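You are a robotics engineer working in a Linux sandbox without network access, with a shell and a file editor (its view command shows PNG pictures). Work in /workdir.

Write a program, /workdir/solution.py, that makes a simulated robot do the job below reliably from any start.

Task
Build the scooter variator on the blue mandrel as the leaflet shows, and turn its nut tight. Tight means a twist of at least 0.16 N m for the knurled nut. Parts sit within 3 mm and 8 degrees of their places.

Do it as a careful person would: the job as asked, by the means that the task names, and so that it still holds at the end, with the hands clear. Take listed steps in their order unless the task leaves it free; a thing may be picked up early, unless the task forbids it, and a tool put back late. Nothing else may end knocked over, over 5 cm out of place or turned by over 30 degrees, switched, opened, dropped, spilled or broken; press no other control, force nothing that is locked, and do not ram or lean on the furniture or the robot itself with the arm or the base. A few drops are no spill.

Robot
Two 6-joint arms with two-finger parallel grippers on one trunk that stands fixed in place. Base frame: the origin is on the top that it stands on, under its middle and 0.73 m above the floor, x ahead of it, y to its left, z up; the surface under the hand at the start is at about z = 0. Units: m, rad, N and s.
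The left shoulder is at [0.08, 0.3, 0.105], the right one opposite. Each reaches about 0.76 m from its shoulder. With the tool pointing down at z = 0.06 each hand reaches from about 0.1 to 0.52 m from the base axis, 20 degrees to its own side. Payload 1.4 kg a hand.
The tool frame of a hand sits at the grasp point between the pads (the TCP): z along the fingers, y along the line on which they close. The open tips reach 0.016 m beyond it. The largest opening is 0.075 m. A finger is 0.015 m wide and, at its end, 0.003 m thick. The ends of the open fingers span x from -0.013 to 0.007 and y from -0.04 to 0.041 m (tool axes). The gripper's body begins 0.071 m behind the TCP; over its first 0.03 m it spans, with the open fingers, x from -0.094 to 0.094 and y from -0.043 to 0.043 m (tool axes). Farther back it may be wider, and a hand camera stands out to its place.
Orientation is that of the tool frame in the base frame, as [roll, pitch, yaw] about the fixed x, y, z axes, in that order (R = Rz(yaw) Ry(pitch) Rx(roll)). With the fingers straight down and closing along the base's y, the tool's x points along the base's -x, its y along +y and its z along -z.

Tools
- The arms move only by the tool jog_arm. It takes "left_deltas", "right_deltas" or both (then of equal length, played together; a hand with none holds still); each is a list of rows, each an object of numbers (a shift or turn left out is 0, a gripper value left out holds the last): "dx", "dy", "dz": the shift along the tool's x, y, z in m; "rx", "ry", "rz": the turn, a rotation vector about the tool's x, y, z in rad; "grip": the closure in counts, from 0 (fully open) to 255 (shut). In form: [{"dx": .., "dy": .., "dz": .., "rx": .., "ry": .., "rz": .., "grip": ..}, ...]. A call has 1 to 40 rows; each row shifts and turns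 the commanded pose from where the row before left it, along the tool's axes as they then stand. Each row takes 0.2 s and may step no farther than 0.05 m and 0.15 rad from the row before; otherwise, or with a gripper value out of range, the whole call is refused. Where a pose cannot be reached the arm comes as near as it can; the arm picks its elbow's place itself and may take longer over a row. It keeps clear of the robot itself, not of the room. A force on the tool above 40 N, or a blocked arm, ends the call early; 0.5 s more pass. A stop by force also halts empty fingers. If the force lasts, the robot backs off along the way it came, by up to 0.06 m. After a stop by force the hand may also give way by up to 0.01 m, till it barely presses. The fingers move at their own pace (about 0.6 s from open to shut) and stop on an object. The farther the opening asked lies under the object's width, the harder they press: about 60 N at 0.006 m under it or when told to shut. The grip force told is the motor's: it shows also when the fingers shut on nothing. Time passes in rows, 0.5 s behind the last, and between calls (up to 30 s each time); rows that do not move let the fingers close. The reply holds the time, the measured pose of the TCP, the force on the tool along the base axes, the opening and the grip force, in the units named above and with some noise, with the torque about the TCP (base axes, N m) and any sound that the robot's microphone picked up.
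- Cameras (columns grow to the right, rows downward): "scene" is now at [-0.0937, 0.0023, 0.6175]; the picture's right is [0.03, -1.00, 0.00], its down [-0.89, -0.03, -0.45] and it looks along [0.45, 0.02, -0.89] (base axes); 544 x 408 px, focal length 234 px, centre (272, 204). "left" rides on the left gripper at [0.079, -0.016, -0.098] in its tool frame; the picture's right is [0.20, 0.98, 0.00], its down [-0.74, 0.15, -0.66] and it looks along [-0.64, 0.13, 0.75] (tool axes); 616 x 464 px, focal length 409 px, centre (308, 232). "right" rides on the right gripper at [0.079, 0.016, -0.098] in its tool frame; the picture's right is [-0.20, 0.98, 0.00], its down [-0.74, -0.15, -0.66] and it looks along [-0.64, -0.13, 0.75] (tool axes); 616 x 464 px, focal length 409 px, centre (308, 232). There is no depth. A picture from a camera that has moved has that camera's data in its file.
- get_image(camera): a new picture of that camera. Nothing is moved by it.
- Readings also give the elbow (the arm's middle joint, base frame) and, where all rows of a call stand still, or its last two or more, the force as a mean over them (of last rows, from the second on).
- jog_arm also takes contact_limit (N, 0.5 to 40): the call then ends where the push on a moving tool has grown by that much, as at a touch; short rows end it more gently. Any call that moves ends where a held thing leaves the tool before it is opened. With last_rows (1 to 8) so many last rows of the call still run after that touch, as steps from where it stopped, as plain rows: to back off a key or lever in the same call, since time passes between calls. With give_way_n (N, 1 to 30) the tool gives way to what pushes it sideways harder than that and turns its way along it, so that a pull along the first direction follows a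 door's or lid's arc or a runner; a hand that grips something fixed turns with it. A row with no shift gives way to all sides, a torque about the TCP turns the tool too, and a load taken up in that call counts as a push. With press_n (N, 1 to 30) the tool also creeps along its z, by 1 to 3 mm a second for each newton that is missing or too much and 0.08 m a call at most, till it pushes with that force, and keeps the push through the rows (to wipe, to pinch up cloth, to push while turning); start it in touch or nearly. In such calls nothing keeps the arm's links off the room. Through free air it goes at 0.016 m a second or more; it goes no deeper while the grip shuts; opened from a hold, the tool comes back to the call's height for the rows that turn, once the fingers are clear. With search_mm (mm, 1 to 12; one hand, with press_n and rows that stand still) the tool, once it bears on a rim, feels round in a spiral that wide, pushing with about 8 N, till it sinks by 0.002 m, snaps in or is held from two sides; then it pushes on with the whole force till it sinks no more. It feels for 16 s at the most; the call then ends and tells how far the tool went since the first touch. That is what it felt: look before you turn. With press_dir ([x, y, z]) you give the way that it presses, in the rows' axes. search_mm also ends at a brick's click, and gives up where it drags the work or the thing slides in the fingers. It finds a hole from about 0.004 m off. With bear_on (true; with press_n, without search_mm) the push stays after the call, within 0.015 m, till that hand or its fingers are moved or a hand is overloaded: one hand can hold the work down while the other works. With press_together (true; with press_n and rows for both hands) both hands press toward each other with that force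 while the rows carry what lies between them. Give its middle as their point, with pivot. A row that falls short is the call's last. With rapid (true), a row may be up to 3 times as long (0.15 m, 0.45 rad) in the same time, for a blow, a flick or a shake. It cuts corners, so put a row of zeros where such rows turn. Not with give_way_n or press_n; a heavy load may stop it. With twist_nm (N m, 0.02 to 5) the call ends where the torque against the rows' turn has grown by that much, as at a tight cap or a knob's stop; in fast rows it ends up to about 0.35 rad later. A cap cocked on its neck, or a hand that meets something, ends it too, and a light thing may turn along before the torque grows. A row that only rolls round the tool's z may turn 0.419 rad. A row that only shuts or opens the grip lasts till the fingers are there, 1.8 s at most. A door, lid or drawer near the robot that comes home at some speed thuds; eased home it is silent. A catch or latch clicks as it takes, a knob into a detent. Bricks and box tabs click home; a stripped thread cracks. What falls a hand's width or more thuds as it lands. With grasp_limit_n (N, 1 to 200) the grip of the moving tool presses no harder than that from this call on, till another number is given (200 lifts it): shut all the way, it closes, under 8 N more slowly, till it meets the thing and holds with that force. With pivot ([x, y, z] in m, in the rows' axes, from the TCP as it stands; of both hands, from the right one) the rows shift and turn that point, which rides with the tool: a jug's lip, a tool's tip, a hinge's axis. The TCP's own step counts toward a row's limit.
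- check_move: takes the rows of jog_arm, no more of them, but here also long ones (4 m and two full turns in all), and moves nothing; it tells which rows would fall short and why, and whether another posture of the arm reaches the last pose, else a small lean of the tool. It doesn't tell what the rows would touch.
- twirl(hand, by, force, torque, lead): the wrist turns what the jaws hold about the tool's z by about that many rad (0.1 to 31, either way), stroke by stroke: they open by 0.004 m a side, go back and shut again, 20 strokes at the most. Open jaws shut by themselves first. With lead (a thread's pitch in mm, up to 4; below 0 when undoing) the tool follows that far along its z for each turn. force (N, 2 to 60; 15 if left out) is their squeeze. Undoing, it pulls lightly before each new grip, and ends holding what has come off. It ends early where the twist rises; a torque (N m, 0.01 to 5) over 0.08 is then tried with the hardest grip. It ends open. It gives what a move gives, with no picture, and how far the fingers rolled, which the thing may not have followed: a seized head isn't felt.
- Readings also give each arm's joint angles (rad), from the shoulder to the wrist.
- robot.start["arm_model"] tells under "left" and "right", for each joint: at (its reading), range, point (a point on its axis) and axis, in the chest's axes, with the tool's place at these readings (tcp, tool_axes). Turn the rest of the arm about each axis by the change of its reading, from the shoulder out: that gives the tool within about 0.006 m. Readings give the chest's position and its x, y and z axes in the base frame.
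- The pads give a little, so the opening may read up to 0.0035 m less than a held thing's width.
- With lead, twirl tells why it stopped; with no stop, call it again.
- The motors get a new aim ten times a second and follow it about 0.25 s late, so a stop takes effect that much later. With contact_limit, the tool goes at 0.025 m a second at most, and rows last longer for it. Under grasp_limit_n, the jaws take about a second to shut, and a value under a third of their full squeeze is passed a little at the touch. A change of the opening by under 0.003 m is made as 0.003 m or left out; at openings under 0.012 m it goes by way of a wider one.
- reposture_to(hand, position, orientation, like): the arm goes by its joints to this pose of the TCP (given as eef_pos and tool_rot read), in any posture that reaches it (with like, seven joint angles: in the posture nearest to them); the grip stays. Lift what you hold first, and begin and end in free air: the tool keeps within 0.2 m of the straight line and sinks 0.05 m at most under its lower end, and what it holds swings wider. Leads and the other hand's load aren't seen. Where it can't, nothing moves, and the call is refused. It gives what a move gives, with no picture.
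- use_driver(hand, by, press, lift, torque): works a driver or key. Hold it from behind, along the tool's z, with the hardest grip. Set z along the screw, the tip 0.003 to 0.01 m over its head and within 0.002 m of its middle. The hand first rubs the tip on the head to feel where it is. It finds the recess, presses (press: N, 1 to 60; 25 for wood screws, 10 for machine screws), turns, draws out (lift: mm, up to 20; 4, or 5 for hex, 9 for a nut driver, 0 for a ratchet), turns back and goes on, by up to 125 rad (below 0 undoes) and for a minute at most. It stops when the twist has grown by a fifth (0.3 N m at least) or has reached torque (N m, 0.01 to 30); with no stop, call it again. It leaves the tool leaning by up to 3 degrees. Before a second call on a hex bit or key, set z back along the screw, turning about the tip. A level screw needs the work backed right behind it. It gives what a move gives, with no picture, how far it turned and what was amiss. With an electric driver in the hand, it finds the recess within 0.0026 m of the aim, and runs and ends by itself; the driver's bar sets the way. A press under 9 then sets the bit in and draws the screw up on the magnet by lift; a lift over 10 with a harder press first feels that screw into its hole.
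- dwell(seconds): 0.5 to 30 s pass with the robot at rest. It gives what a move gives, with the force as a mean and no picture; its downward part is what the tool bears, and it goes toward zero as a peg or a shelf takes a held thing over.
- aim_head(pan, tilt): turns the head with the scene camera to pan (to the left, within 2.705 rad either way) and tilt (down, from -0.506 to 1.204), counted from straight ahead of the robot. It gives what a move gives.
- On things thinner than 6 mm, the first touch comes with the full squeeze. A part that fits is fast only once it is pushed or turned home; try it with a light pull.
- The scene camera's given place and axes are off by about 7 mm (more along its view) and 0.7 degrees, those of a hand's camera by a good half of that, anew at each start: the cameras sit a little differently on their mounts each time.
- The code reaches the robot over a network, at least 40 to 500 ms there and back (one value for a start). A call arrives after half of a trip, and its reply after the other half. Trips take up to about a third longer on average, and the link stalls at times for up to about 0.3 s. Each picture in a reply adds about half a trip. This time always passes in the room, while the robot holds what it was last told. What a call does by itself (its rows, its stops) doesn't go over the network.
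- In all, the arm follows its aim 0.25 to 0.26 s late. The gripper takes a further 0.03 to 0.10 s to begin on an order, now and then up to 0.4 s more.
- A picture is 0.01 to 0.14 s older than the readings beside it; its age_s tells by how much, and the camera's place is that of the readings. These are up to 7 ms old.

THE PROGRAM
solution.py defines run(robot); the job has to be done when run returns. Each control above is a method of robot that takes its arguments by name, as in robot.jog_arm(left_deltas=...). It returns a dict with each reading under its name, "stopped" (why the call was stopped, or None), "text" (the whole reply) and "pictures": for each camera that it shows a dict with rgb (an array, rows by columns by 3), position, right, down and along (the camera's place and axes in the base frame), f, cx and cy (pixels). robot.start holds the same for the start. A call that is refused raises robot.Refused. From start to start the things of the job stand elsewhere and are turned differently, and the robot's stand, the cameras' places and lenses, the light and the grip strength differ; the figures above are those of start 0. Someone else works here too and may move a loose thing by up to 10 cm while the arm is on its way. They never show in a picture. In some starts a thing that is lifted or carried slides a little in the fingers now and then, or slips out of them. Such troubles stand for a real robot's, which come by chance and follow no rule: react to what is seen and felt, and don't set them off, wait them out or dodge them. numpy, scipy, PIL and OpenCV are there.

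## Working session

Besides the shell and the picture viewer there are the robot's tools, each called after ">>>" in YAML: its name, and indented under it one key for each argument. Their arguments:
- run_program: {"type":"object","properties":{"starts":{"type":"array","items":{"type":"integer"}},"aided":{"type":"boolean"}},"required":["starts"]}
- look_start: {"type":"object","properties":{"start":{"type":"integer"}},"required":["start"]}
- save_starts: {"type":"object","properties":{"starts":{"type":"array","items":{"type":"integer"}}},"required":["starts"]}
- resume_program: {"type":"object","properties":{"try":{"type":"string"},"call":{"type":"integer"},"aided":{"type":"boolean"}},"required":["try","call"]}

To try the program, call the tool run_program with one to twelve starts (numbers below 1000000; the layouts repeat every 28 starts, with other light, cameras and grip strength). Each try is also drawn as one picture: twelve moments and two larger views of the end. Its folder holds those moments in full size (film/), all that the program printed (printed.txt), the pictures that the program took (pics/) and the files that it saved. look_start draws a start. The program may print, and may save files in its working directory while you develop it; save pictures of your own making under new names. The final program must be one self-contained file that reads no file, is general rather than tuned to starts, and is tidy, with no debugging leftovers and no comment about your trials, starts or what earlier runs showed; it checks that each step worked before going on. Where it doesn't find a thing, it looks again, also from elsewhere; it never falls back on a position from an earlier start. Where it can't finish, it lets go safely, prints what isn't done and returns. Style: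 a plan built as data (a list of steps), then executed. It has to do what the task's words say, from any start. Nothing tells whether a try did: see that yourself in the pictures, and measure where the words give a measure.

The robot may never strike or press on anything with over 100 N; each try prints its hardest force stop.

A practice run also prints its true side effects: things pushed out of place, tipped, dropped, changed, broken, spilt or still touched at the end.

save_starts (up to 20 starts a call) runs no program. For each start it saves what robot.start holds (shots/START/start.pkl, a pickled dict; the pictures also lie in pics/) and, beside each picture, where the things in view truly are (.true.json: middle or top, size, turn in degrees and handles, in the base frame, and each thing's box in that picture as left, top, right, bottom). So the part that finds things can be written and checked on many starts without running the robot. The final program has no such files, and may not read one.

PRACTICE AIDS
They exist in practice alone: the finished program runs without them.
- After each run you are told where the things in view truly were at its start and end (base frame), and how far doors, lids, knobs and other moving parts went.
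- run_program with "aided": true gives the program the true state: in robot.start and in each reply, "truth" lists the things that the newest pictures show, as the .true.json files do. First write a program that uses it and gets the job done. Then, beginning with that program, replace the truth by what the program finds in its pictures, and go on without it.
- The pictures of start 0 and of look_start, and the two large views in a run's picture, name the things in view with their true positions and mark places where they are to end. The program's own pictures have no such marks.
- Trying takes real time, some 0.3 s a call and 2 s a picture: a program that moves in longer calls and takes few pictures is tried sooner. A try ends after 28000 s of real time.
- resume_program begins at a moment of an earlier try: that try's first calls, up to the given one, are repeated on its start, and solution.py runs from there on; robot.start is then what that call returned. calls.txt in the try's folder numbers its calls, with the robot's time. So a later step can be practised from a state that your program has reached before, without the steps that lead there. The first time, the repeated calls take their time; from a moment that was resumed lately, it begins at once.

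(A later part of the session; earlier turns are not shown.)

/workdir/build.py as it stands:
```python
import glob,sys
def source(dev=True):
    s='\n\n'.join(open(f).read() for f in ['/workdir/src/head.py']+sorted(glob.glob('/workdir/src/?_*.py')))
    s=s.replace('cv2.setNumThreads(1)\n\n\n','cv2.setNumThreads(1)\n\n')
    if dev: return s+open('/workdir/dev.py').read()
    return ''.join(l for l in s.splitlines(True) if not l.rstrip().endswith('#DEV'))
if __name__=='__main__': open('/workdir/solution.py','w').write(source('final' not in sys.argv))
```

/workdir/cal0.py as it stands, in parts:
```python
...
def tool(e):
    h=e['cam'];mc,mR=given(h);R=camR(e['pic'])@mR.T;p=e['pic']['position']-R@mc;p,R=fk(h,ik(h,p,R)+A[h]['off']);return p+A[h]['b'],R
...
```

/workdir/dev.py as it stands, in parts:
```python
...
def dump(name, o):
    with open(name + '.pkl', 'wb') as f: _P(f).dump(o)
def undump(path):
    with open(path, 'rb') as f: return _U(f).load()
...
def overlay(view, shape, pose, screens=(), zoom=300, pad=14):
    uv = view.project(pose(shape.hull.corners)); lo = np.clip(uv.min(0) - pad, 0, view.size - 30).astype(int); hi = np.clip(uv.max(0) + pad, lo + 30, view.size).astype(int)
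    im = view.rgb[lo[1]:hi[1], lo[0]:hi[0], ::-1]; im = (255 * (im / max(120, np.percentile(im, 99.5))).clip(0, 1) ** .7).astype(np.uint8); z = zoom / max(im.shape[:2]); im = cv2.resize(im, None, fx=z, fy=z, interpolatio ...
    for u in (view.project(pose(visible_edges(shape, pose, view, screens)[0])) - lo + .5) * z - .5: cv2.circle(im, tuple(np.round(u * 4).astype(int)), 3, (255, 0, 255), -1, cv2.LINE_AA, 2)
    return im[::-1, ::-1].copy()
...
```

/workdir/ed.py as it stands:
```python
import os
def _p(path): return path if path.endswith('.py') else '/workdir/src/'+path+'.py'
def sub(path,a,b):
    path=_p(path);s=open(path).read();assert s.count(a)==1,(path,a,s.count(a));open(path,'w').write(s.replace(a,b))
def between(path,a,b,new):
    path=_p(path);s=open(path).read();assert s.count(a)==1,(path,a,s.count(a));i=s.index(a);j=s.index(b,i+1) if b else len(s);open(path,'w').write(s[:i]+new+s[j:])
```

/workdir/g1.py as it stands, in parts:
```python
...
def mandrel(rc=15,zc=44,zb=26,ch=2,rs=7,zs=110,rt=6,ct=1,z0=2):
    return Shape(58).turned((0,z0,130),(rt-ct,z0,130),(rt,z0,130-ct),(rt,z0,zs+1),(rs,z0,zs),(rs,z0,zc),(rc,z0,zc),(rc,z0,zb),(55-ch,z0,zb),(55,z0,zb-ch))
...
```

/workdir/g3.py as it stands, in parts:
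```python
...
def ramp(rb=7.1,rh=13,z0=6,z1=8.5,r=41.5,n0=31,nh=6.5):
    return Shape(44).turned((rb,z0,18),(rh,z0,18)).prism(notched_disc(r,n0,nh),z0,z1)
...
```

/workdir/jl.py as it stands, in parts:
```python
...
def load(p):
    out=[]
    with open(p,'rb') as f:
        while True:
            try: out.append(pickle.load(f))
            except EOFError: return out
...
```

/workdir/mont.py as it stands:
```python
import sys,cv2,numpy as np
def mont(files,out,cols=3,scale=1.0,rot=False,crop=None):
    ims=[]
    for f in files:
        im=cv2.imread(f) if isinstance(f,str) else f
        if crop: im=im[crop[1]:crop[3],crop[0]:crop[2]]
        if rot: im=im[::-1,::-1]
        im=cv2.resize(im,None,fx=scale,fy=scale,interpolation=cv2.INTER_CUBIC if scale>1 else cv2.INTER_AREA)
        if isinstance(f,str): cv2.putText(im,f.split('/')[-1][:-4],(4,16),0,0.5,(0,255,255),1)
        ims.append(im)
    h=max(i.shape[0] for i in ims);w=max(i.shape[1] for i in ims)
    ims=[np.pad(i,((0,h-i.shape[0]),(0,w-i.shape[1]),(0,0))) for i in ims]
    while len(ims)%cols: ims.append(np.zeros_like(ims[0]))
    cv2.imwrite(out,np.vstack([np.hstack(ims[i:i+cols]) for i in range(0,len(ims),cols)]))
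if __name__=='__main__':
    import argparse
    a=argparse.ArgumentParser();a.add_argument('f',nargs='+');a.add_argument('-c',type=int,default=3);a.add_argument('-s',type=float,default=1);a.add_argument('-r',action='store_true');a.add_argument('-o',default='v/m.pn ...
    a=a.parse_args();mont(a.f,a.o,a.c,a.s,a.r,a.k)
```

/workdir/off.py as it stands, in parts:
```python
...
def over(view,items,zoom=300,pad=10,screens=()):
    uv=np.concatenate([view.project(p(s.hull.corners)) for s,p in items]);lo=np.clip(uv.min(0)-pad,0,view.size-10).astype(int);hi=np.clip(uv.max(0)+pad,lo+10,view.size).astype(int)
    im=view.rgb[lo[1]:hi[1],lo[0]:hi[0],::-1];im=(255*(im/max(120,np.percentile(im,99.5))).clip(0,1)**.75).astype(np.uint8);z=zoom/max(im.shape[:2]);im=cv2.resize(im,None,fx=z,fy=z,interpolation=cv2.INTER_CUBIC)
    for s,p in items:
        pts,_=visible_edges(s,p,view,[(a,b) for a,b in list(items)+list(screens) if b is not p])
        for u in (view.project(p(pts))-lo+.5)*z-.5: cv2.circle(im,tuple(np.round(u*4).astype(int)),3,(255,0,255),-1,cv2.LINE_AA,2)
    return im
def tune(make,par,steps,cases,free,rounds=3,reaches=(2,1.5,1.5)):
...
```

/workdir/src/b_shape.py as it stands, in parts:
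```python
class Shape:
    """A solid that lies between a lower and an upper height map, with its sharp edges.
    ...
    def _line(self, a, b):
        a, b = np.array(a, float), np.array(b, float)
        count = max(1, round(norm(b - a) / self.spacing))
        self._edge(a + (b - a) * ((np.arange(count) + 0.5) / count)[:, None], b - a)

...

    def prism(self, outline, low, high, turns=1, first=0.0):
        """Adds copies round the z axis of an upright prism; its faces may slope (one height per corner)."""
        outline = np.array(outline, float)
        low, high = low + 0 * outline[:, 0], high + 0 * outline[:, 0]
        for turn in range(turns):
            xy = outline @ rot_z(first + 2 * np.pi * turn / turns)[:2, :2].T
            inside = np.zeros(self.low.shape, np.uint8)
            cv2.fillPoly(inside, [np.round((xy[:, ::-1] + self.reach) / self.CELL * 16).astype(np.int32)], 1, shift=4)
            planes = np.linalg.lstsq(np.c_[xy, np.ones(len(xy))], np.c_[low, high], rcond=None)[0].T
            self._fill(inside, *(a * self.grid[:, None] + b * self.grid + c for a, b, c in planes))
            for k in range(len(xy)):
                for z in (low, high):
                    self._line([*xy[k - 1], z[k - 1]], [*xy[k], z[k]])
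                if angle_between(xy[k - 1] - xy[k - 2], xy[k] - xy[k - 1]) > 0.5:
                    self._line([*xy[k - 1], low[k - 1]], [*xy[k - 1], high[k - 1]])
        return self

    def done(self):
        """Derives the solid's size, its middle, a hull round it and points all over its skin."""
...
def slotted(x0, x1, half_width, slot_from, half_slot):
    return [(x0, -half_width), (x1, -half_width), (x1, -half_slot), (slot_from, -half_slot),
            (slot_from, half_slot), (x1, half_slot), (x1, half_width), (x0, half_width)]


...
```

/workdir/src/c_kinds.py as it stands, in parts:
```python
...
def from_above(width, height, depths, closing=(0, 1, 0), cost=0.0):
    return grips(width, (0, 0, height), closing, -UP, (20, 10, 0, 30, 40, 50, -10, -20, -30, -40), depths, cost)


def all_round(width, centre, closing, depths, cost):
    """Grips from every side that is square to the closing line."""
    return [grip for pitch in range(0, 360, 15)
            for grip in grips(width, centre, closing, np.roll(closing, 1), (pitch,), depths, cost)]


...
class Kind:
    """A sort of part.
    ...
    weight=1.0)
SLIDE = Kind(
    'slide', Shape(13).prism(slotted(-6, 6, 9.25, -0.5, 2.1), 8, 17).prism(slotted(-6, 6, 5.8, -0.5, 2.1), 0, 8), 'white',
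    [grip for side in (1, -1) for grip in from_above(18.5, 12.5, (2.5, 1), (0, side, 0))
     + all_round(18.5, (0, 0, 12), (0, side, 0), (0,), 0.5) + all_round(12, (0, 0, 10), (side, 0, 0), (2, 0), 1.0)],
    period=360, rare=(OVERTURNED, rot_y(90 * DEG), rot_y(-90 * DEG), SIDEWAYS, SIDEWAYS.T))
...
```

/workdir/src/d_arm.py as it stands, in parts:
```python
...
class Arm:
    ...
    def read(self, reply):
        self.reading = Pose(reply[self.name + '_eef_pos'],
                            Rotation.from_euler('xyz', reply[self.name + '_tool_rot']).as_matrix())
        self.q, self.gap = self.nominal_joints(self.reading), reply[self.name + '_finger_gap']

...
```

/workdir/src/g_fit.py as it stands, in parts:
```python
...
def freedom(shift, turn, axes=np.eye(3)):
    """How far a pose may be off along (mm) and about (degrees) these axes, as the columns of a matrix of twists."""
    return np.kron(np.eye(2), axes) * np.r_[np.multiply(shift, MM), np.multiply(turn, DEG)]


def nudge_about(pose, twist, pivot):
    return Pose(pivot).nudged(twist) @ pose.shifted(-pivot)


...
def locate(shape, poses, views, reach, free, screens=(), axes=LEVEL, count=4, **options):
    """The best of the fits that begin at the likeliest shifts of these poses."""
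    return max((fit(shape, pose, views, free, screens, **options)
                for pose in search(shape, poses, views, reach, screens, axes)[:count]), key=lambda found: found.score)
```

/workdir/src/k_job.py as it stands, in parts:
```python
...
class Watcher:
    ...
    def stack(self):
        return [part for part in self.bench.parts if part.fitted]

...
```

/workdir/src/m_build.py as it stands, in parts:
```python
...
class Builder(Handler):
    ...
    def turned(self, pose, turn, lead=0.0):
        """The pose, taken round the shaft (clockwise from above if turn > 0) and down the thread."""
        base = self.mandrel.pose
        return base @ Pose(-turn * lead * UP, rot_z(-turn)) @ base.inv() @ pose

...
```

View /workdir/v/m.png

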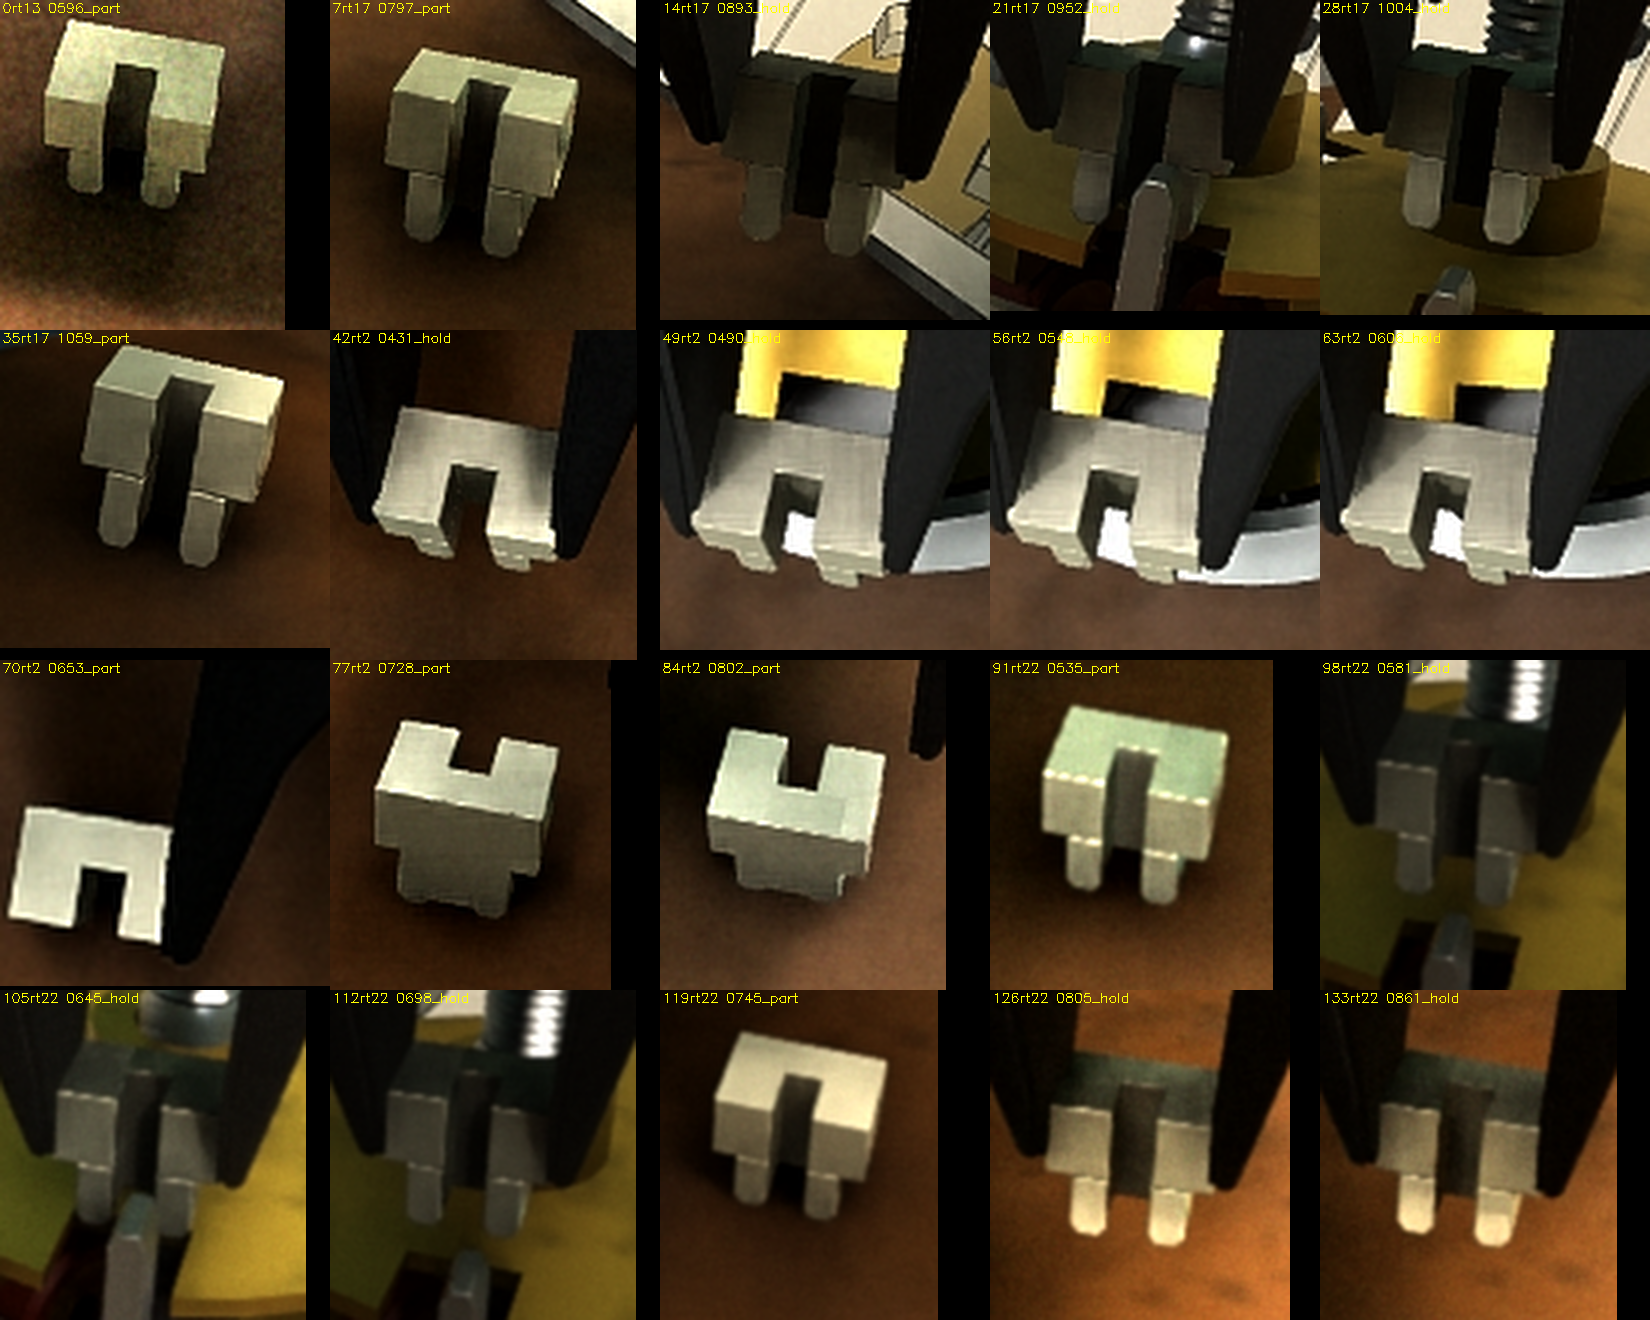

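```bash
cd /workdir; cp -r src bak/src_1745; cat > e3.py <<'E'
from ed import *
sub('b_shape','''    def prism(self, outline, low, high, turns=1, first=0.0):''','''    def traced(self, *paths):
        """Adds edges along these paths and along their mirror images on the other side of the x axis."""
        for path, side in itertools.product(paths, (1, -1)):
            for a, b in zip(path, path[1:]):
                self._line(np.multiply(a, (1, side, 1)), np.multiply(b, (1, side, 1)))
        return self

    def prism(self, outline, low, high, turns=1, first=0.0, edges=True):''')
sub('b_shape','''            for k in range(len(xy)):
                for z in (low, high):''','''            for k in range(len(xy) * edges):
                for z in (low, high):''')
E
python e3.py; cat > u2.py <<'E'
exec(open('off.py').read())
import pickle
L=pickle.load(open('v/slides.pkl','rb'))
def make(w=9.5,s=2.5,xs=-1,zh=9,wl=6.3,c=1.2,zb=1.5,x1=6,x0=-6,top=17):
    return (Shape(13).prism(slotted(x0,x1,w,xs,s),zh,top,edges=False).prism(slotted(x0,x1,wl,xs,s),c,zh,edges=False).traced(
        [(x0,0,top),(x0,w,top),(x1,w,top),(x1,s,top),(xs,s,top),(xs,0,top)],
        [(x1,w,top),(x1,w,zh),(x1,wl,zh),(x1,wl,c),(x1,wl-c,0),(x1,s+c,0),(x1,s,c),(x1,s,top)],
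        [(x0,w,top),(x0,w,zh),(x0,wl,zh),(x0,wl,c),(x0,wl-c,0),(x0,s+c,0),(x0,s,c),(x0,0,zb)],
        [(x0,w,zh),(x1,w,zh)],[(x0,wl,c),(x1,wl,c)],[(xs,s,top),(xs,s,zb),(xs,0,zb)]).done())
if __name__=='__main__':
  S=make();cases=[];ims=[]
  for i in range(0,147,2):
    v,part,pose,before=undump(L[i])
    if 'hold' in L[i]:
        poses=[nudge_about(before,np.r_[0,0,0,v.tool.R[:,1]*t*DEG],v.tool(TIPS)) for t in range(-24,25,4)]
        f=locate(S,poses,[v],7*MM,freedom((1.5,.6,1.5),(2,5,2),v.tool.R),(),v.tool.R.T[::2],count=6,reaches=FINE)
    else:
        poses=[before.turned(t*DEG,before(S.middle)) for t in range(-20,21,5)]
        f=locate(S,poses,[v],7*MM,freedom((3,3,1.2),(1,1,10)),count=6,reaches=FINE)
    print(i,L[i][9:],round(f.score,2),f.count)
    if f.score>.45: cases.append([f.pose,[v],()])
    if i%8==0: ims.append(overlay(v,S,f.pose,(),330))
  mont(ims[:20],'v/m.png',5); dump('v/slidecases',cases)
E
timeout 500 python u2.py | awk '{printf "%s | ", $0} NR%4==0 {print ""}'
```

```text
0 start13/ov/0596_part.pkl 0.63 234 | 2 start13/ov/0635_part.pkl 0.67 234 | 4 start13/ov/0671_part.pkl 0.64 235 | 6 start17/ov/0791_part.pkl 0.63 241 | 
8 start17/ov/0819_part.pkl 0.65 240 | 10 start17/ov/0844_part.pkl 0.62 241 | 12 start17/ov/0884_part.pkl 0.64 241 | 14 start17/ov/0893_hold.pkl 0.57 162 | 
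16 start17/ov/0909_hold.pkl 0.55 162 | 18 start17/ov/0923_hold.pkl 0.55 162 | 20 start17/ov/0937_hold.pkl 0.57 163 | 22 start17/ov/0960_hold.pkl 0.55 163 | 
24 start17/ov/0970_hold.pkl 0.55 163 | 26 start17/ov/0983_hold.pkl 0.55 163 | 28 start17/ov/1004_hold.pkl 0.55 163 | 30 start17/ov/1027_hold.pkl 0.56 163 | 
32 start17/ov/1041_hold.pkl 0.55 162 | 34 start17/ov/1054_hold.pkl 0.54 163 | 36 start17/ov/1080_part.pkl 0.67 237 | 38 start17/ov/1095_hold.pkl 0.59 156 | 
40 start17/ov/1106_part.pkl 0.67 237 | 42 start2/ov/0431_hold.pkl 0.59 71 | 44 start2/ov/0447_hold.pkl 0.53 72 | 46 start2/ov/0461_hold.pkl 0.55 103 | 
48 start2/ov/0475_hold.pkl 0.5 88 | 50 start2/ov/0498_hold.pkl 0.55 102 | 52 start2/ov/0512_hold.pkl 0.51 90 | 54 start2/ov/0526_hold.pkl 0.39 104 | 
56 start2/ov/0548_hold.pkl 0.46 107 | 58 start2/ov/0563_hold.pkl 0.44 109 | 60 start2/ov/0577_hold.pkl 0.45 109 | 62 start2/ov/0591_hold.pkl 0.4 123 | 
64 start2/ov/0614_hold.pkl 0.4 126 | 66 start2/ov/0628_hold.pkl 0.42 126 | 68 start2/ov/0642_hold.pkl 0.42 126 | 70 start2/ov/0653_part.pkl 0.68 85 | 
72 start2/ov/0681_part.pkl 0.66 193 | 74 start2/ov/0696_hold.pkl 0.5 122 | 76 start2/ov/0707_part.pkl 0.62 193 | 78 start2/ov/0732_hold.pkl 0.47 120 | 
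80 start2/ov/0747_hold.pkl 0.49 122 | 82 start2/ov/0773_part.pkl 0.01 192 | 84 start2/ov/0802_part.pkl 0.64 197 | 86 start2/ov/0815_hold.pkl 0.53 115 | 
88 start2/ov/0830_hold.pkl 0.56 112 | 90 start2/ov/0856_part.pkl 0.65 194 | 92 start22/ov/0540_hold.pkl 0.54 157 | 94 start22/ov/0562_hold.pkl 0.45 159 | 
96 start22/ov/0572_hold.pkl 0.44 159 | 98 start22/ov/0581_hold.pkl 0.43 160 | 100 start22/ov/0599_hold.pkl 0.44 159 | 102 start22/ov/0618_hold.pkl 0.35 160 | 
104 start22/ov/0630_hold.pkl 0.42 159 | 106 start22/ov/0649_hold.pkl 0.4 158 | 108 start22/ov/0668_hold.pkl 0.4 159 | 110 start22/ov/0676_hold.pkl 0.41 160 | 
112 start22/ov/0698_hold.pkl 0.45 160 | 114 start22/ov/0708_part.pkl 0.61 236 | 116 start22/ov/0729_hold.pkl 0.5 158 | 118 start22/ov/0740_hold.pkl 0.46 156 | 
120 start22/ov/0762_part.pkl 0.58 235 | 122 start22/ov/0773_hold.pkl 0.43 159 | 124 start22/ov/0783_part.pkl 0.64 234 | 126 start22/ov/0805_hold.pkl 0.48 157 | 
128 start22/ov/0820_hold.pkl 0.42 160 | 130 start22/ov/0843_part.pkl 0.62 234 | 132 start22/ov/0856_hold.pkl 0.44 159 | 134 start22/ov/0866_part.pkl 0.62 235 | 
136 start22/ov/0886_part.pkl 0.61 235 | 138 start22/ov/0901_hold.pkl 0.46 159 | 140 start22/ov/0911_part.pkl 0.62 234 | 142 start5/ov/1783_part.pkl 0.59 194 | 
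144 start5/ov/1817_part.pkl 0.61 195 | 146 start5/ov/1851_part.pkl 0.57 194 | 
```

View /workdir/v/m.png

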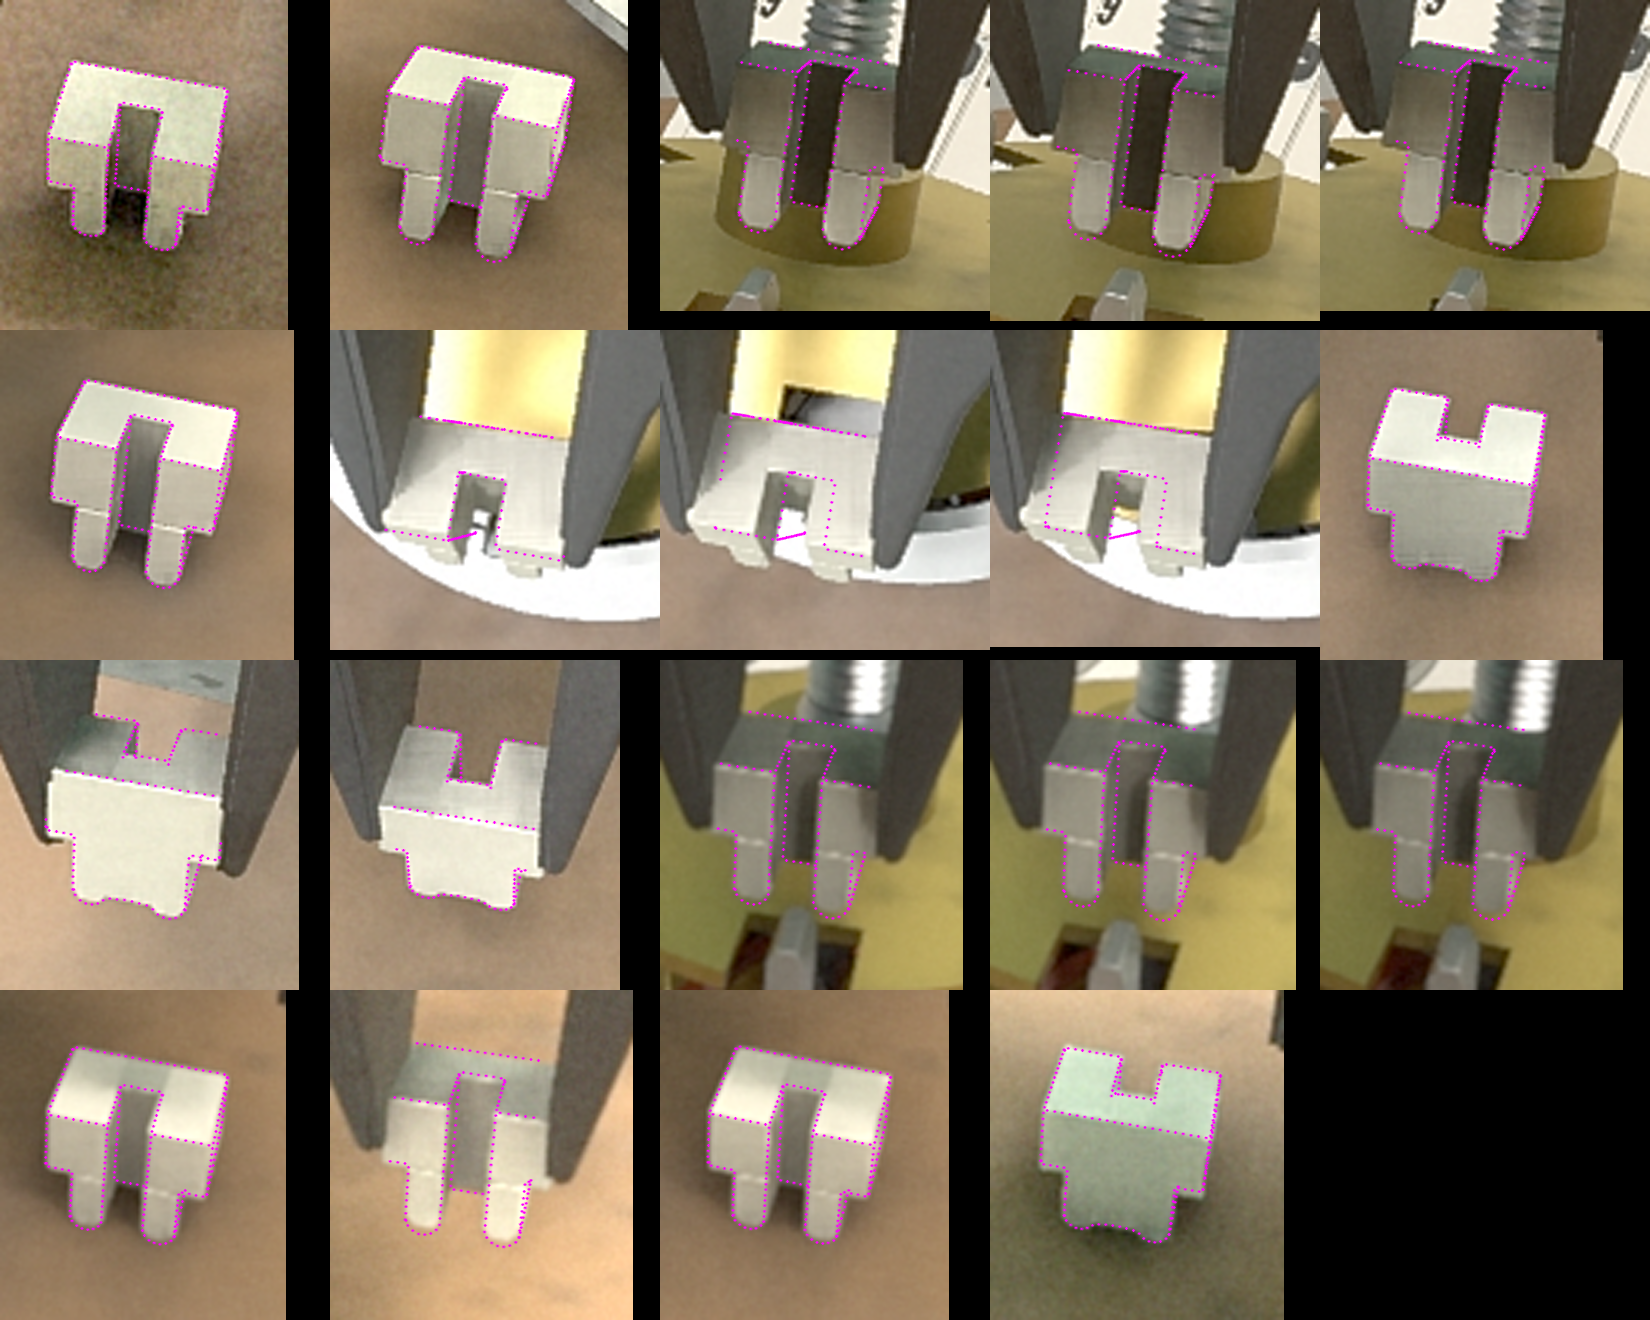

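```bash
cd /workdir; cat > u3.py <<'E'
__name__='x'
exec(open('u2.py').read())
cases=undump('v/slidecases.pkl')
par=tune(make,dict(w=9.5,s=2.5,xs=-1,zh=9,wl=6.3,c=1.2,zb=1.5,x1=6,x0=-6,top=17),dict(s=.2,xs=.4,zh=.4,wl=.2,c=.4,zb=.6,x1=.3,top=.3),cases,freedom((2,2,2),(2,2,3)))
E
timeout 550 python u3.py
```

```text
0.65 {'w': 9.5, 's': 2.3, 'xs': -0.6, 'zh': 8.2, 'wl': 6.5, 'c': 1.2, 'zb': 1.5, 'x1': 5.7, 'x0': -6, 'top': 17}
0.655 {'w': 9.5, 's': 2.4, 'xs': -0.4, 'zh': 8.0, 'wl': 6.5, 'c': 1.2, 'zb': 1.5, 'x1': 5.7, 'x0': -6, 'top': 17}
0.659 {'w': 9.5, 's': 2.35, 'xs': -0.5, 'zh': 8.1, 'wl': 6.55, 'c': 1.2, 'zb': 1.35, 'x1': 5.7, 'x0': -6, 'top': 16.86}
```

```bash
cd /workdir; cat > e4.py <<'E'
from ed import *
sub('c_kinds','''    'slide', Shape(13).prism(slotted(-6, 6, 9.25, -0.5, 2.1), 8, 17).prism(slotted(-6, 6, 5.8, -0.5, 2.1), 0, 8), 'white',
''','''    'slide', Shape(13).prism(slotted(-6, 5.8, 9.5, -0.5, 2.35), 8, 17, edges=False)
    .prism(slotted(-6, 5.8, 6.5, -0.5, 2.35), 1.2, 8, edges=False)
    .traced([(-6, 0, 17), (-6, 9.5, 17), (5.8, 9.5, 17), (5.8, 2.35, 17), (-0.5, 2.35, 17), (-0.5, 0, 17)],
            [(5.8, y, z) for y, z in SLIDE_FACE + [(2.35, 17)]], [(-6, y, z) for y, z in SLIDE_FACE + [(0, 1.4)]],
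            [(-6, 9.5, 8), (5.8, 9.5, 8)], [(-6, 6.5, 1.2), (5.8, 6.5, 1.2)],
            [(-0.5, 2.35, 17), (-0.5, 2.35, 1.4), (-0.5, 0, 1.4)]), 'white',
''')
sub('c_kinds','SLIDE = Kind(','SLIDE_FACE = [(9.5, 17), (9.5, 8), (6.5, 8), (6.5, 1.2), (5.3, 0), (3.55, 0), (2.35, 1.2)]\nSLIDE = Kind(')
sub('c_kinds','from_above(18.5, 12.5','from_above(19, 12.5')
sub('c_kinds','all_round(18.5,','all_round(19,')
E
python e4.py; grep -n "=====" runs/014_start{2,13,17,22}/notes.txt | grep -E "ramp|slide"; for k in 2 13 17 22; do ls runs/014_start$k/ov/*seated.pkl | tail -1; done; sed -n '/===== 13/,$p' runs/014_start22/notes.txt | head -90 | cut -c1-170
```

```text
runs/014_start2/notes.txt:274:[392 629] ===== 11 put on the ramp plate
runs/014_start2/notes.txt:297:[422 670] ===== 12 true up the ramp plate
runs/014_start2/notes.txt:299:[422 670] ===== 13 put on slide 1 of 3
runs/014_start13/notes.txt:322:[530 857] ===== 11 put on the ramp plate
runs/014_start13/notes.txt:353:[590 948] ===== 12 true up the ramp plate
runs/014_start13/notes.txt:355:[590 948] ===== 13 put on slide 1 of 3
runs/014_start17/notes.txt:410:[747 1411] ===== 11 put on the ramp plate
runs/014_start17/notes.txt:438:[784 1467] ===== 12 true up the ramp plate
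runs/014_start17/notes.txt:440:[784 1467] ===== 13 put on slide 1 of 3
runs/014_start22/notes.txt:323:[492 735] ===== 11 put on the ramp plate
runs/014_start22/notes.txt:349:[528 786] ===== 12 true up the ramp plate
runs/014_start22/notes.txt:351:[528 786] ===== 13 put on slide 1 of 3
runs/014_start2/ov/0421_seated.pkl
runs/014_start13/ov/0589_seated.pkl
runs/014_start17/ov/0783_seated.pkl
runs/014_start22/ov/0527_seated.pkl
[528 786] ===== 13 put on slide 1 of 3
[528 786] plan slide 92 0.48 0.0015 [1.4 0.7 1.2 1.  1.8 0.9] [ 0.7  0.2  1.6  1.   1.5 -0. ]
[535 795] part slide 0.44 283 [-2.5 -0.3  3.4 -0.3 -0.2 -0.4]
[535 795]    truth [-2.  -0.8  4.8] tilt 0 0.4 yaw 152.0 152.4
[536 797] at grip [ 1.8  1.  -2.   4.9 -1.2  4.2]
[537 799] at grip [ 1.2 -0.1  1.1 -1.7  4.4  3. ]
[538 800] gap 17.8 18.5
[540 802] hold slide 0.37 204 [ 0.7 -0.1 -0.6 -0.1 -1.1 -0.7]
[540 802]    truth [-1.8 -1.1  7.9] tilt 0 1.2 yaw 152.0 153.0
[547 813] hold slide 0.33 204 [ 0.5 -0.2 -0.7 -0.1  0.1 -0.1]
[547 813]    truth [-1.7  0.5  2.8] tilt 2 0.6 yaw 133.0 134.3
[547 813] stack  0.4 1277 [ 0.1  0.1 -0.7 -0.1  0.8  0.3]
[547 813]   yaw sliding pulley 0.59 [-0.3]
[547 813]   yaw ramp plate 0.58 [-0.]
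[547 813] aim [ 0.3 -0.1 -0.4] 0.4
[548 815] sink 10 [-0.4 -0.2  0.7 -2.3 -0.4 -0.5] [0.2, 1.6, 4.0]
[549 816] sink 3 [ 0.3 -0.5  6.2 -1.  -3.1 -0.5] [4.3, -2.0, 11.3]
[551 819] sink 3 [ 0.9 -0.8  6.3 -2.5 -4.4 -0.5] [2.4, -0.6, 11.0]
[553 822] sink 3 [ 0.1 -1.8  6.1 -3.6 -3.2 -4.2] [3.4, -1.9, 11.2]
[555 825] sink 3 [ 0.7 -0.8  6.2 -1.9 -5.   1.8] [4.4, -1.7, 10.7]
[557 828] sink 3 [ 0.7 -1.4  6.  -4.4 -5.3  1.2] [0.0, -3.2, 9.5]
[559 831] sink 3 [  1.5  -0.4   6.7 -14.5 -14.9   0.1] [7.8, -3.6, 5.4]
[561 834] sink 3 [  0.2  -0.9   6.7 -14.8 -11.8   2.2] [5.2, -6.6, 4.8]
[562 834] hold slide 0.34 207 [ 0.6  0.   0.1 -0.6  3.3  0.6]
[562 834]    truth [-0.6  2.6  2.4] tilt 1 2.7 yaw 133.0 134.0
[570 845] hold slide 0.37 209 [ 1.  -0.4 -0.9  1.4  1.8 -0.5]
[570 845]    truth [-2.9  1.8  2.8] tilt 2 5.5 yaw 133.0 133.6
[570 845] stack  0.44 1281 [ 0.5 -0.3 -0.5  0.1  0.7 -0.2]
[570 845]   yaw sliding pulley 0.58 [-0.1]
[570 845]   yaw ramp plate 0.52 [0.4]
[570 845] aim [2.  0.7 0.9] 4.8
[572 848] hold slide 0.36 223 [ 1.  -0.2 -1.4  0.3  0.3  0.1]
[572 848]    truth [-4.9  2.9  3. ] tilt 3 1.1 yaw 133.0 133.6
[572 848] stack  0.45 1209 [ 0.4 -0.3 -0.4 -0.   0.6 -0.4]
[572 848]   yaw sliding pulley 0.59 [0.]
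[572 848]   yaw ramp plate 0.58 [0.3]
[572 848] aim [ 1.4  0.2 -0.4] 0.6
[575 852] hold slide 0.35 225 [ 0.5 -0.1 -0.5 -0.2  0.7 -0. ]
[575 852]    truth [-5.7  3.4  4. ] tilt 3 1.3 yaw 133.0 133.7
[575 852] stack  0.45 1186 [ 0.4 -0.2 -0.3 -0.   0.7  0. ]
[575 852]   yaw sliding pulley 0.59 [0.]
[575 852]   yaw ramp plate 0.57 [0.]
[575 852] aim [ 1.   0.4 -1.2] 0.8
[581 860] hold slide 0.34 224 [ 0.2 -0.1 -0.4 -0.   0.  -0.1]
[581 860]    truth [-6.   2.8  3.2] tilt 4 0.7 yaw 133.0 133.7
[581 860] stack  0.45 1178 [ 0.3 -0.2 -0.4  0.   0.8 -0.1]
[581 860]   yaw sliding pulley 0.59 [0.2]
[581 860]   yaw ramp plate 0.58 [0.1]
[581 860] aim [ 0.1  0.3 -0.5] 0.3
[582 863] sink 10 [-0.4 -0.1  1.5  0.5  0.5 -0.2] [1.0, 0.6, 3.7]
[583 864] sink 5 [1.2 1.1 4.8 0.5 0.5 3.8] [2.5, -2.6, 11.2]
[585 867] sink 5 [ 0.6 -0.   5.  -3.8 -3.7  0.8] [2.7, -0.4, 8.3]
[587 870] sink 5 [-0.1 -1.1  4.9 -1.7 -4.4 -4.3] [-0.3, -0.3, 7.8]
[589 872] sink 5 [ 1.  -0.3  5.1 -2.4 -0.8  1.4] [1.9, 0.4, 7.9]
[591 875] sink 5 [-0.4 -1.9  5.  -7.3  1.4 -4.1] [2.2, -2.4, 9.1]
[593 878] sink 5 [ 1.3  0.   4.8 -5.3 -5.   0.8] [0.5, 1.7, 8.3]
[595 881] sink 5 [-0.4 -2.5  4.8 -6.7 -0.6 -3.3] [-0.4, 1.1, 6.9]
[596 881] hold slide 0.36 211 [-0.2  0.   0.4 -0.2  0.1  0.5]
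[596 881]    truth [-4.8  3.3  2.8] tilt 4 0.5 yaw 133.0 133.0
[599 884] hold slide 0.34 239 [ 0.3 -0.1 -0.5  0.   0.1 -0.2]
[599 884]    truth [-6.   3.6  3.9] tilt 4 1.0 yaw 133.0 133.5
[599 884] stack  0.43 1192 [ 0.1 -0.3 -0.4  0.2  0.8 -0.1]
[599 884]   yaw sliding pulley 0.58 [0.2]
[599 884]   yaw ramp plate 0.55 [-1.]
[599 884] aim [ 0.7 -0.5 -0.1] 0.4
[603 890] hold slide 0.33 236 [ 0.1  0.  -0.1 -0.1 -0.1 -0.3]
[603 890]    truth [-5.6  3.9  4.1] tilt 4 0.8 yaw 133.0 134.0
[603 890] stack  0.44 1175 [ 0.1  0.  -0.5  0.   0.7 -0. ]
[603 890]   yaw sliding pulley 0.58 [-0.2]
[603 890]   yaw ramp plate 0.57 [0.]
[603 890] aim [-0.3  0.   0.6] 0.4
[604 892] sink 10 [-0.3 -0.1  0.8  3.2 -0.6  1.8] [0.2, 1.0, 5.9]
[605 894] sink 3 [0.6 0.8 7.1 0.  2.7 5.7] [0.5, -2.2, 10.6]
[607 896] sink 3 [-0.4 -0.1  6.9 -5.8 -5.6 -1.4] [-1.4, 3.8, 6.3]
[609 899] sink 3 [-0.2 -1.7  7.  -1.6 -4.2 -3.6] [1.9, -1.1, 11.3]
[611 902] sink 3 [-0.8 -1.5  7.1 -6.5 -3.5 -4.3] [1.0, -0.4, 9.4]
[613 905] sink 3 [-0.9 -3.3  7.2 -9.3  2.3 -3.3] [2.7, -1.6, 10.8]
[615 908] sink 3 [-0.9 -0.6  7.1 -5.3 -4.8 -3.4] [0.4, 1.8, 8.8]
[617 911] sink 3 [ 0.9 -0.8  7.  -5.9 -1.1  0.9] [-0.1, -2.3, 9.9]
[618 911] hold slide 0.34 212 [-0.3 -0.   0.5  0.5  0.2  0.6]
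[618 911]    truth [-3.6  4.9  2.8] tilt 4 1.0 yaw 133.0 132.9
[626 922] hold slide 0.35 222 [-0.   0.1 -0.1 -0.4 -0.9 -0.1]
[626 922]    truth [-5.3  3.3  3.9] tilt 4 0.5 yaw 133.0 133.2
[626 922] stack  0.44 1200 [ 0.2 -0.3 -0.5  0.1  0.7  0.1]
[626 922]   yaw sliding pulley 0.58 [0.]
[626 922]   yaw ramp plate 0.55 [-0.7]
[626 922] aim [ 0.1 -0.6  1.8] 0.7
[630 928] hold slide 0.34 228 [ 0.2 -0.  -0.1  0.   0.3 -0.2]
[630 928]    truth [-5.6  3.4  4.4] tilt 3 1.2 yaw 134.0 134.1
[630 928] stack  0.46 1167 [ 0.2  0.1 -0.4  0.1  0.8  0.2]
```

```bash
cd /workdir; cat > u4.py <<'E'
exec(open('off.py').read())
cases=[];ims=[]
for k,first in ((2,422),(13,590),(17,784),(22,528)):
    job=undump(glob.glob(f'runs/014_start{k}/job13_*.pkl')[0])
    base=job.mandrel.pose; ramp,=job.bench.all(RAMP_PLATE); pul,=job.bench.all(SLIDING_PULLEY)
    fs=[f for f in sorted(glob.glob(f'runs/014_start{k}/ov/*stack.pkl')) if int(f[-14:-10])>=first-3]
    print(k,len(fs))
    for f in fs[::max(1,len(fs)//7)]:
        v,_,pose,before=undump(f)
        g=fit(RAMP_PLATE.shape,pose@base.inv()@ramp.pose,[v],freedom((2,2,2),(1,1,4)),[(MANDREL.shape,pose),(SLIDING_PULLEY.shape,pose@base.inv()@pul.pose)],FINE)
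        print(f,round(g.score,2),g.count, (g.pose-pose@base.inv()@ramp.pose)*[1e3,1e3,1e3,57,57,57])
        if g.score>.42:
            cases.append([g.pose,[v],[(MANDREL.shape,pose),(SLIDING_PULLEY.shape,pose@base.inv()@pul.pose)]])
            ims.append(over(v,[(RAMP_PLATE.shape,g.pose),(SLIDING_PULLEY.shape,g.pose@ramp.pose.inv()@pul.pose)],550,0,[(MANDREL.shape,pose)])[::-1,::-1])
dump('v/rampcases',cases); print(len(ims))
mont(ims[::max(1,len(ims)//6)][:6],'v/m.png',3)
E
timeout 500 python u4.py
```

```text
2 31
runs/014_start2/ov/0421_stack.pkl 0.68 334 [-0.1 -0.1 -0.  -0.2  0.1 -0.1]
runs/014_start2/ov/0461_stack.pkl 0.65 135 [-0.2 -0.1  0.   0.2  0.6 -1.6]
runs/014_start2/ov/0505_stack.pkl 0.63 135 [-0.1 -0.2 -0.1  0.   0.5 -0.1]
runs/014_start2/ov/0533_stack.pkl 0.63 141 [-0.  -0.3  0.3 -0.2  0.3 -2.1]
runs/014_start2/ov/0577_stack.pkl 0.55 150 [ 0.  -0.2  0.3 -0.1  0.3 -0.9]
runs/014_start2/ov/0621_stack.pkl 0.52 152 [ 0.5 -0.   2.4  0.2  0.6 -0.1]
runs/014_start2/ov/0664_stack.pkl 0.25 352 [-1.6 -0.7  0.5 -0.5  2.5 -2.7]
runs/014_start2/ov/0763_stack.pkl 0.19 348 [-1.  -1.3  0.2 -2.1  1.3 -2.6]
13 1
runs/014_start13/ov/0589_stack.pkl 0.63 332 [ 0.4 -0.1 -0.3 -0.  -0.3 -0. ]
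17 19
runs/014_start17/ov/0783_stack.pkl 0.67 330 [-0.1  0.   0.   0.1  0.1  0.1]
runs/014_start17/ov/0909_stack.pkl 0.6 303 [-0.5 -0.2  0.1  0.1 -0.1  0. ]
runs/014_start17/ov/0923_stack.pkl 0.55 313 [-0.7 -0.2  0.2  0.1 -0.   0.2]
runs/014_start17/ov/0937_stack.pkl 0.58 307 [-0.6 -0.2  0.2  0.1  0.   0.1]
runs/014_start17/ov/0967_stack.pkl 0.55 311 [ 0.2  0.3 -0.1  0.1 -0.1  2.1]
runs/014_start17/ov/0977_stack.pkl 0.57 315 [ 0.2  0.2 -0.   0.1 -0.1  2.2]
runs/014_start17/ov/1004_stack.pkl 0.53 309 [-0.3  0.   0.3  0.2 -0.   4.5]
runs/014_start17/ov/1034_stack.pkl 0.42 320 [-0.2 -0.2  1.   0.2  0.   3.3]
runs/014_start17/ov/1048_stack.pkl 0.11 328 [ 0.3  0.3 -0.1  0.1 -0.  -0.3]
runs/014_start17/ov/1095_stack.pkl 0.44 318 [ 0.5 -1.5 -0.2  0.8  0.2  3.4]
22 24
runs/014_start22/ov/0527_stack.pkl 0.62 344 [ 0.   0.1  0.   0.1 -0.1  0.1]
runs/014_start22/ov/0572_stack.pkl 0.53 278 [-0.1  0.4  0.  -0.5 -0.1  0.6]
runs/014_start22/ov/0599_stack.pkl 0.53 281 [-0.2  0.5  0.1 -0.6 -0.1 -0.3]
runs/014_start22/ov/0630_stack.pkl 0.54 278 [-0.2  0.5  0.1 -0.5 -0.1 -1.2]
runs/014_start22/ov/0676_stack.pkl 0.55 278 [-0.7  0.6  0.4 -0.5 -0.3 -2. ]
runs/014_start22/ov/0734_stack.pkl 0.11 237 [-0.8  0.7  0.3  0.9 -0.2 -0.4]
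runs/014_start22/ov/0794_stack.pkl 0.47 348 [-0.1  0.4  3.3 -1.2  1.4 -0. ]
runs/014_start22/ov/0856_stack.pkl 0.09 253 [-1.   0.1 -0.4  1.4  1.1  1.1]
22
```

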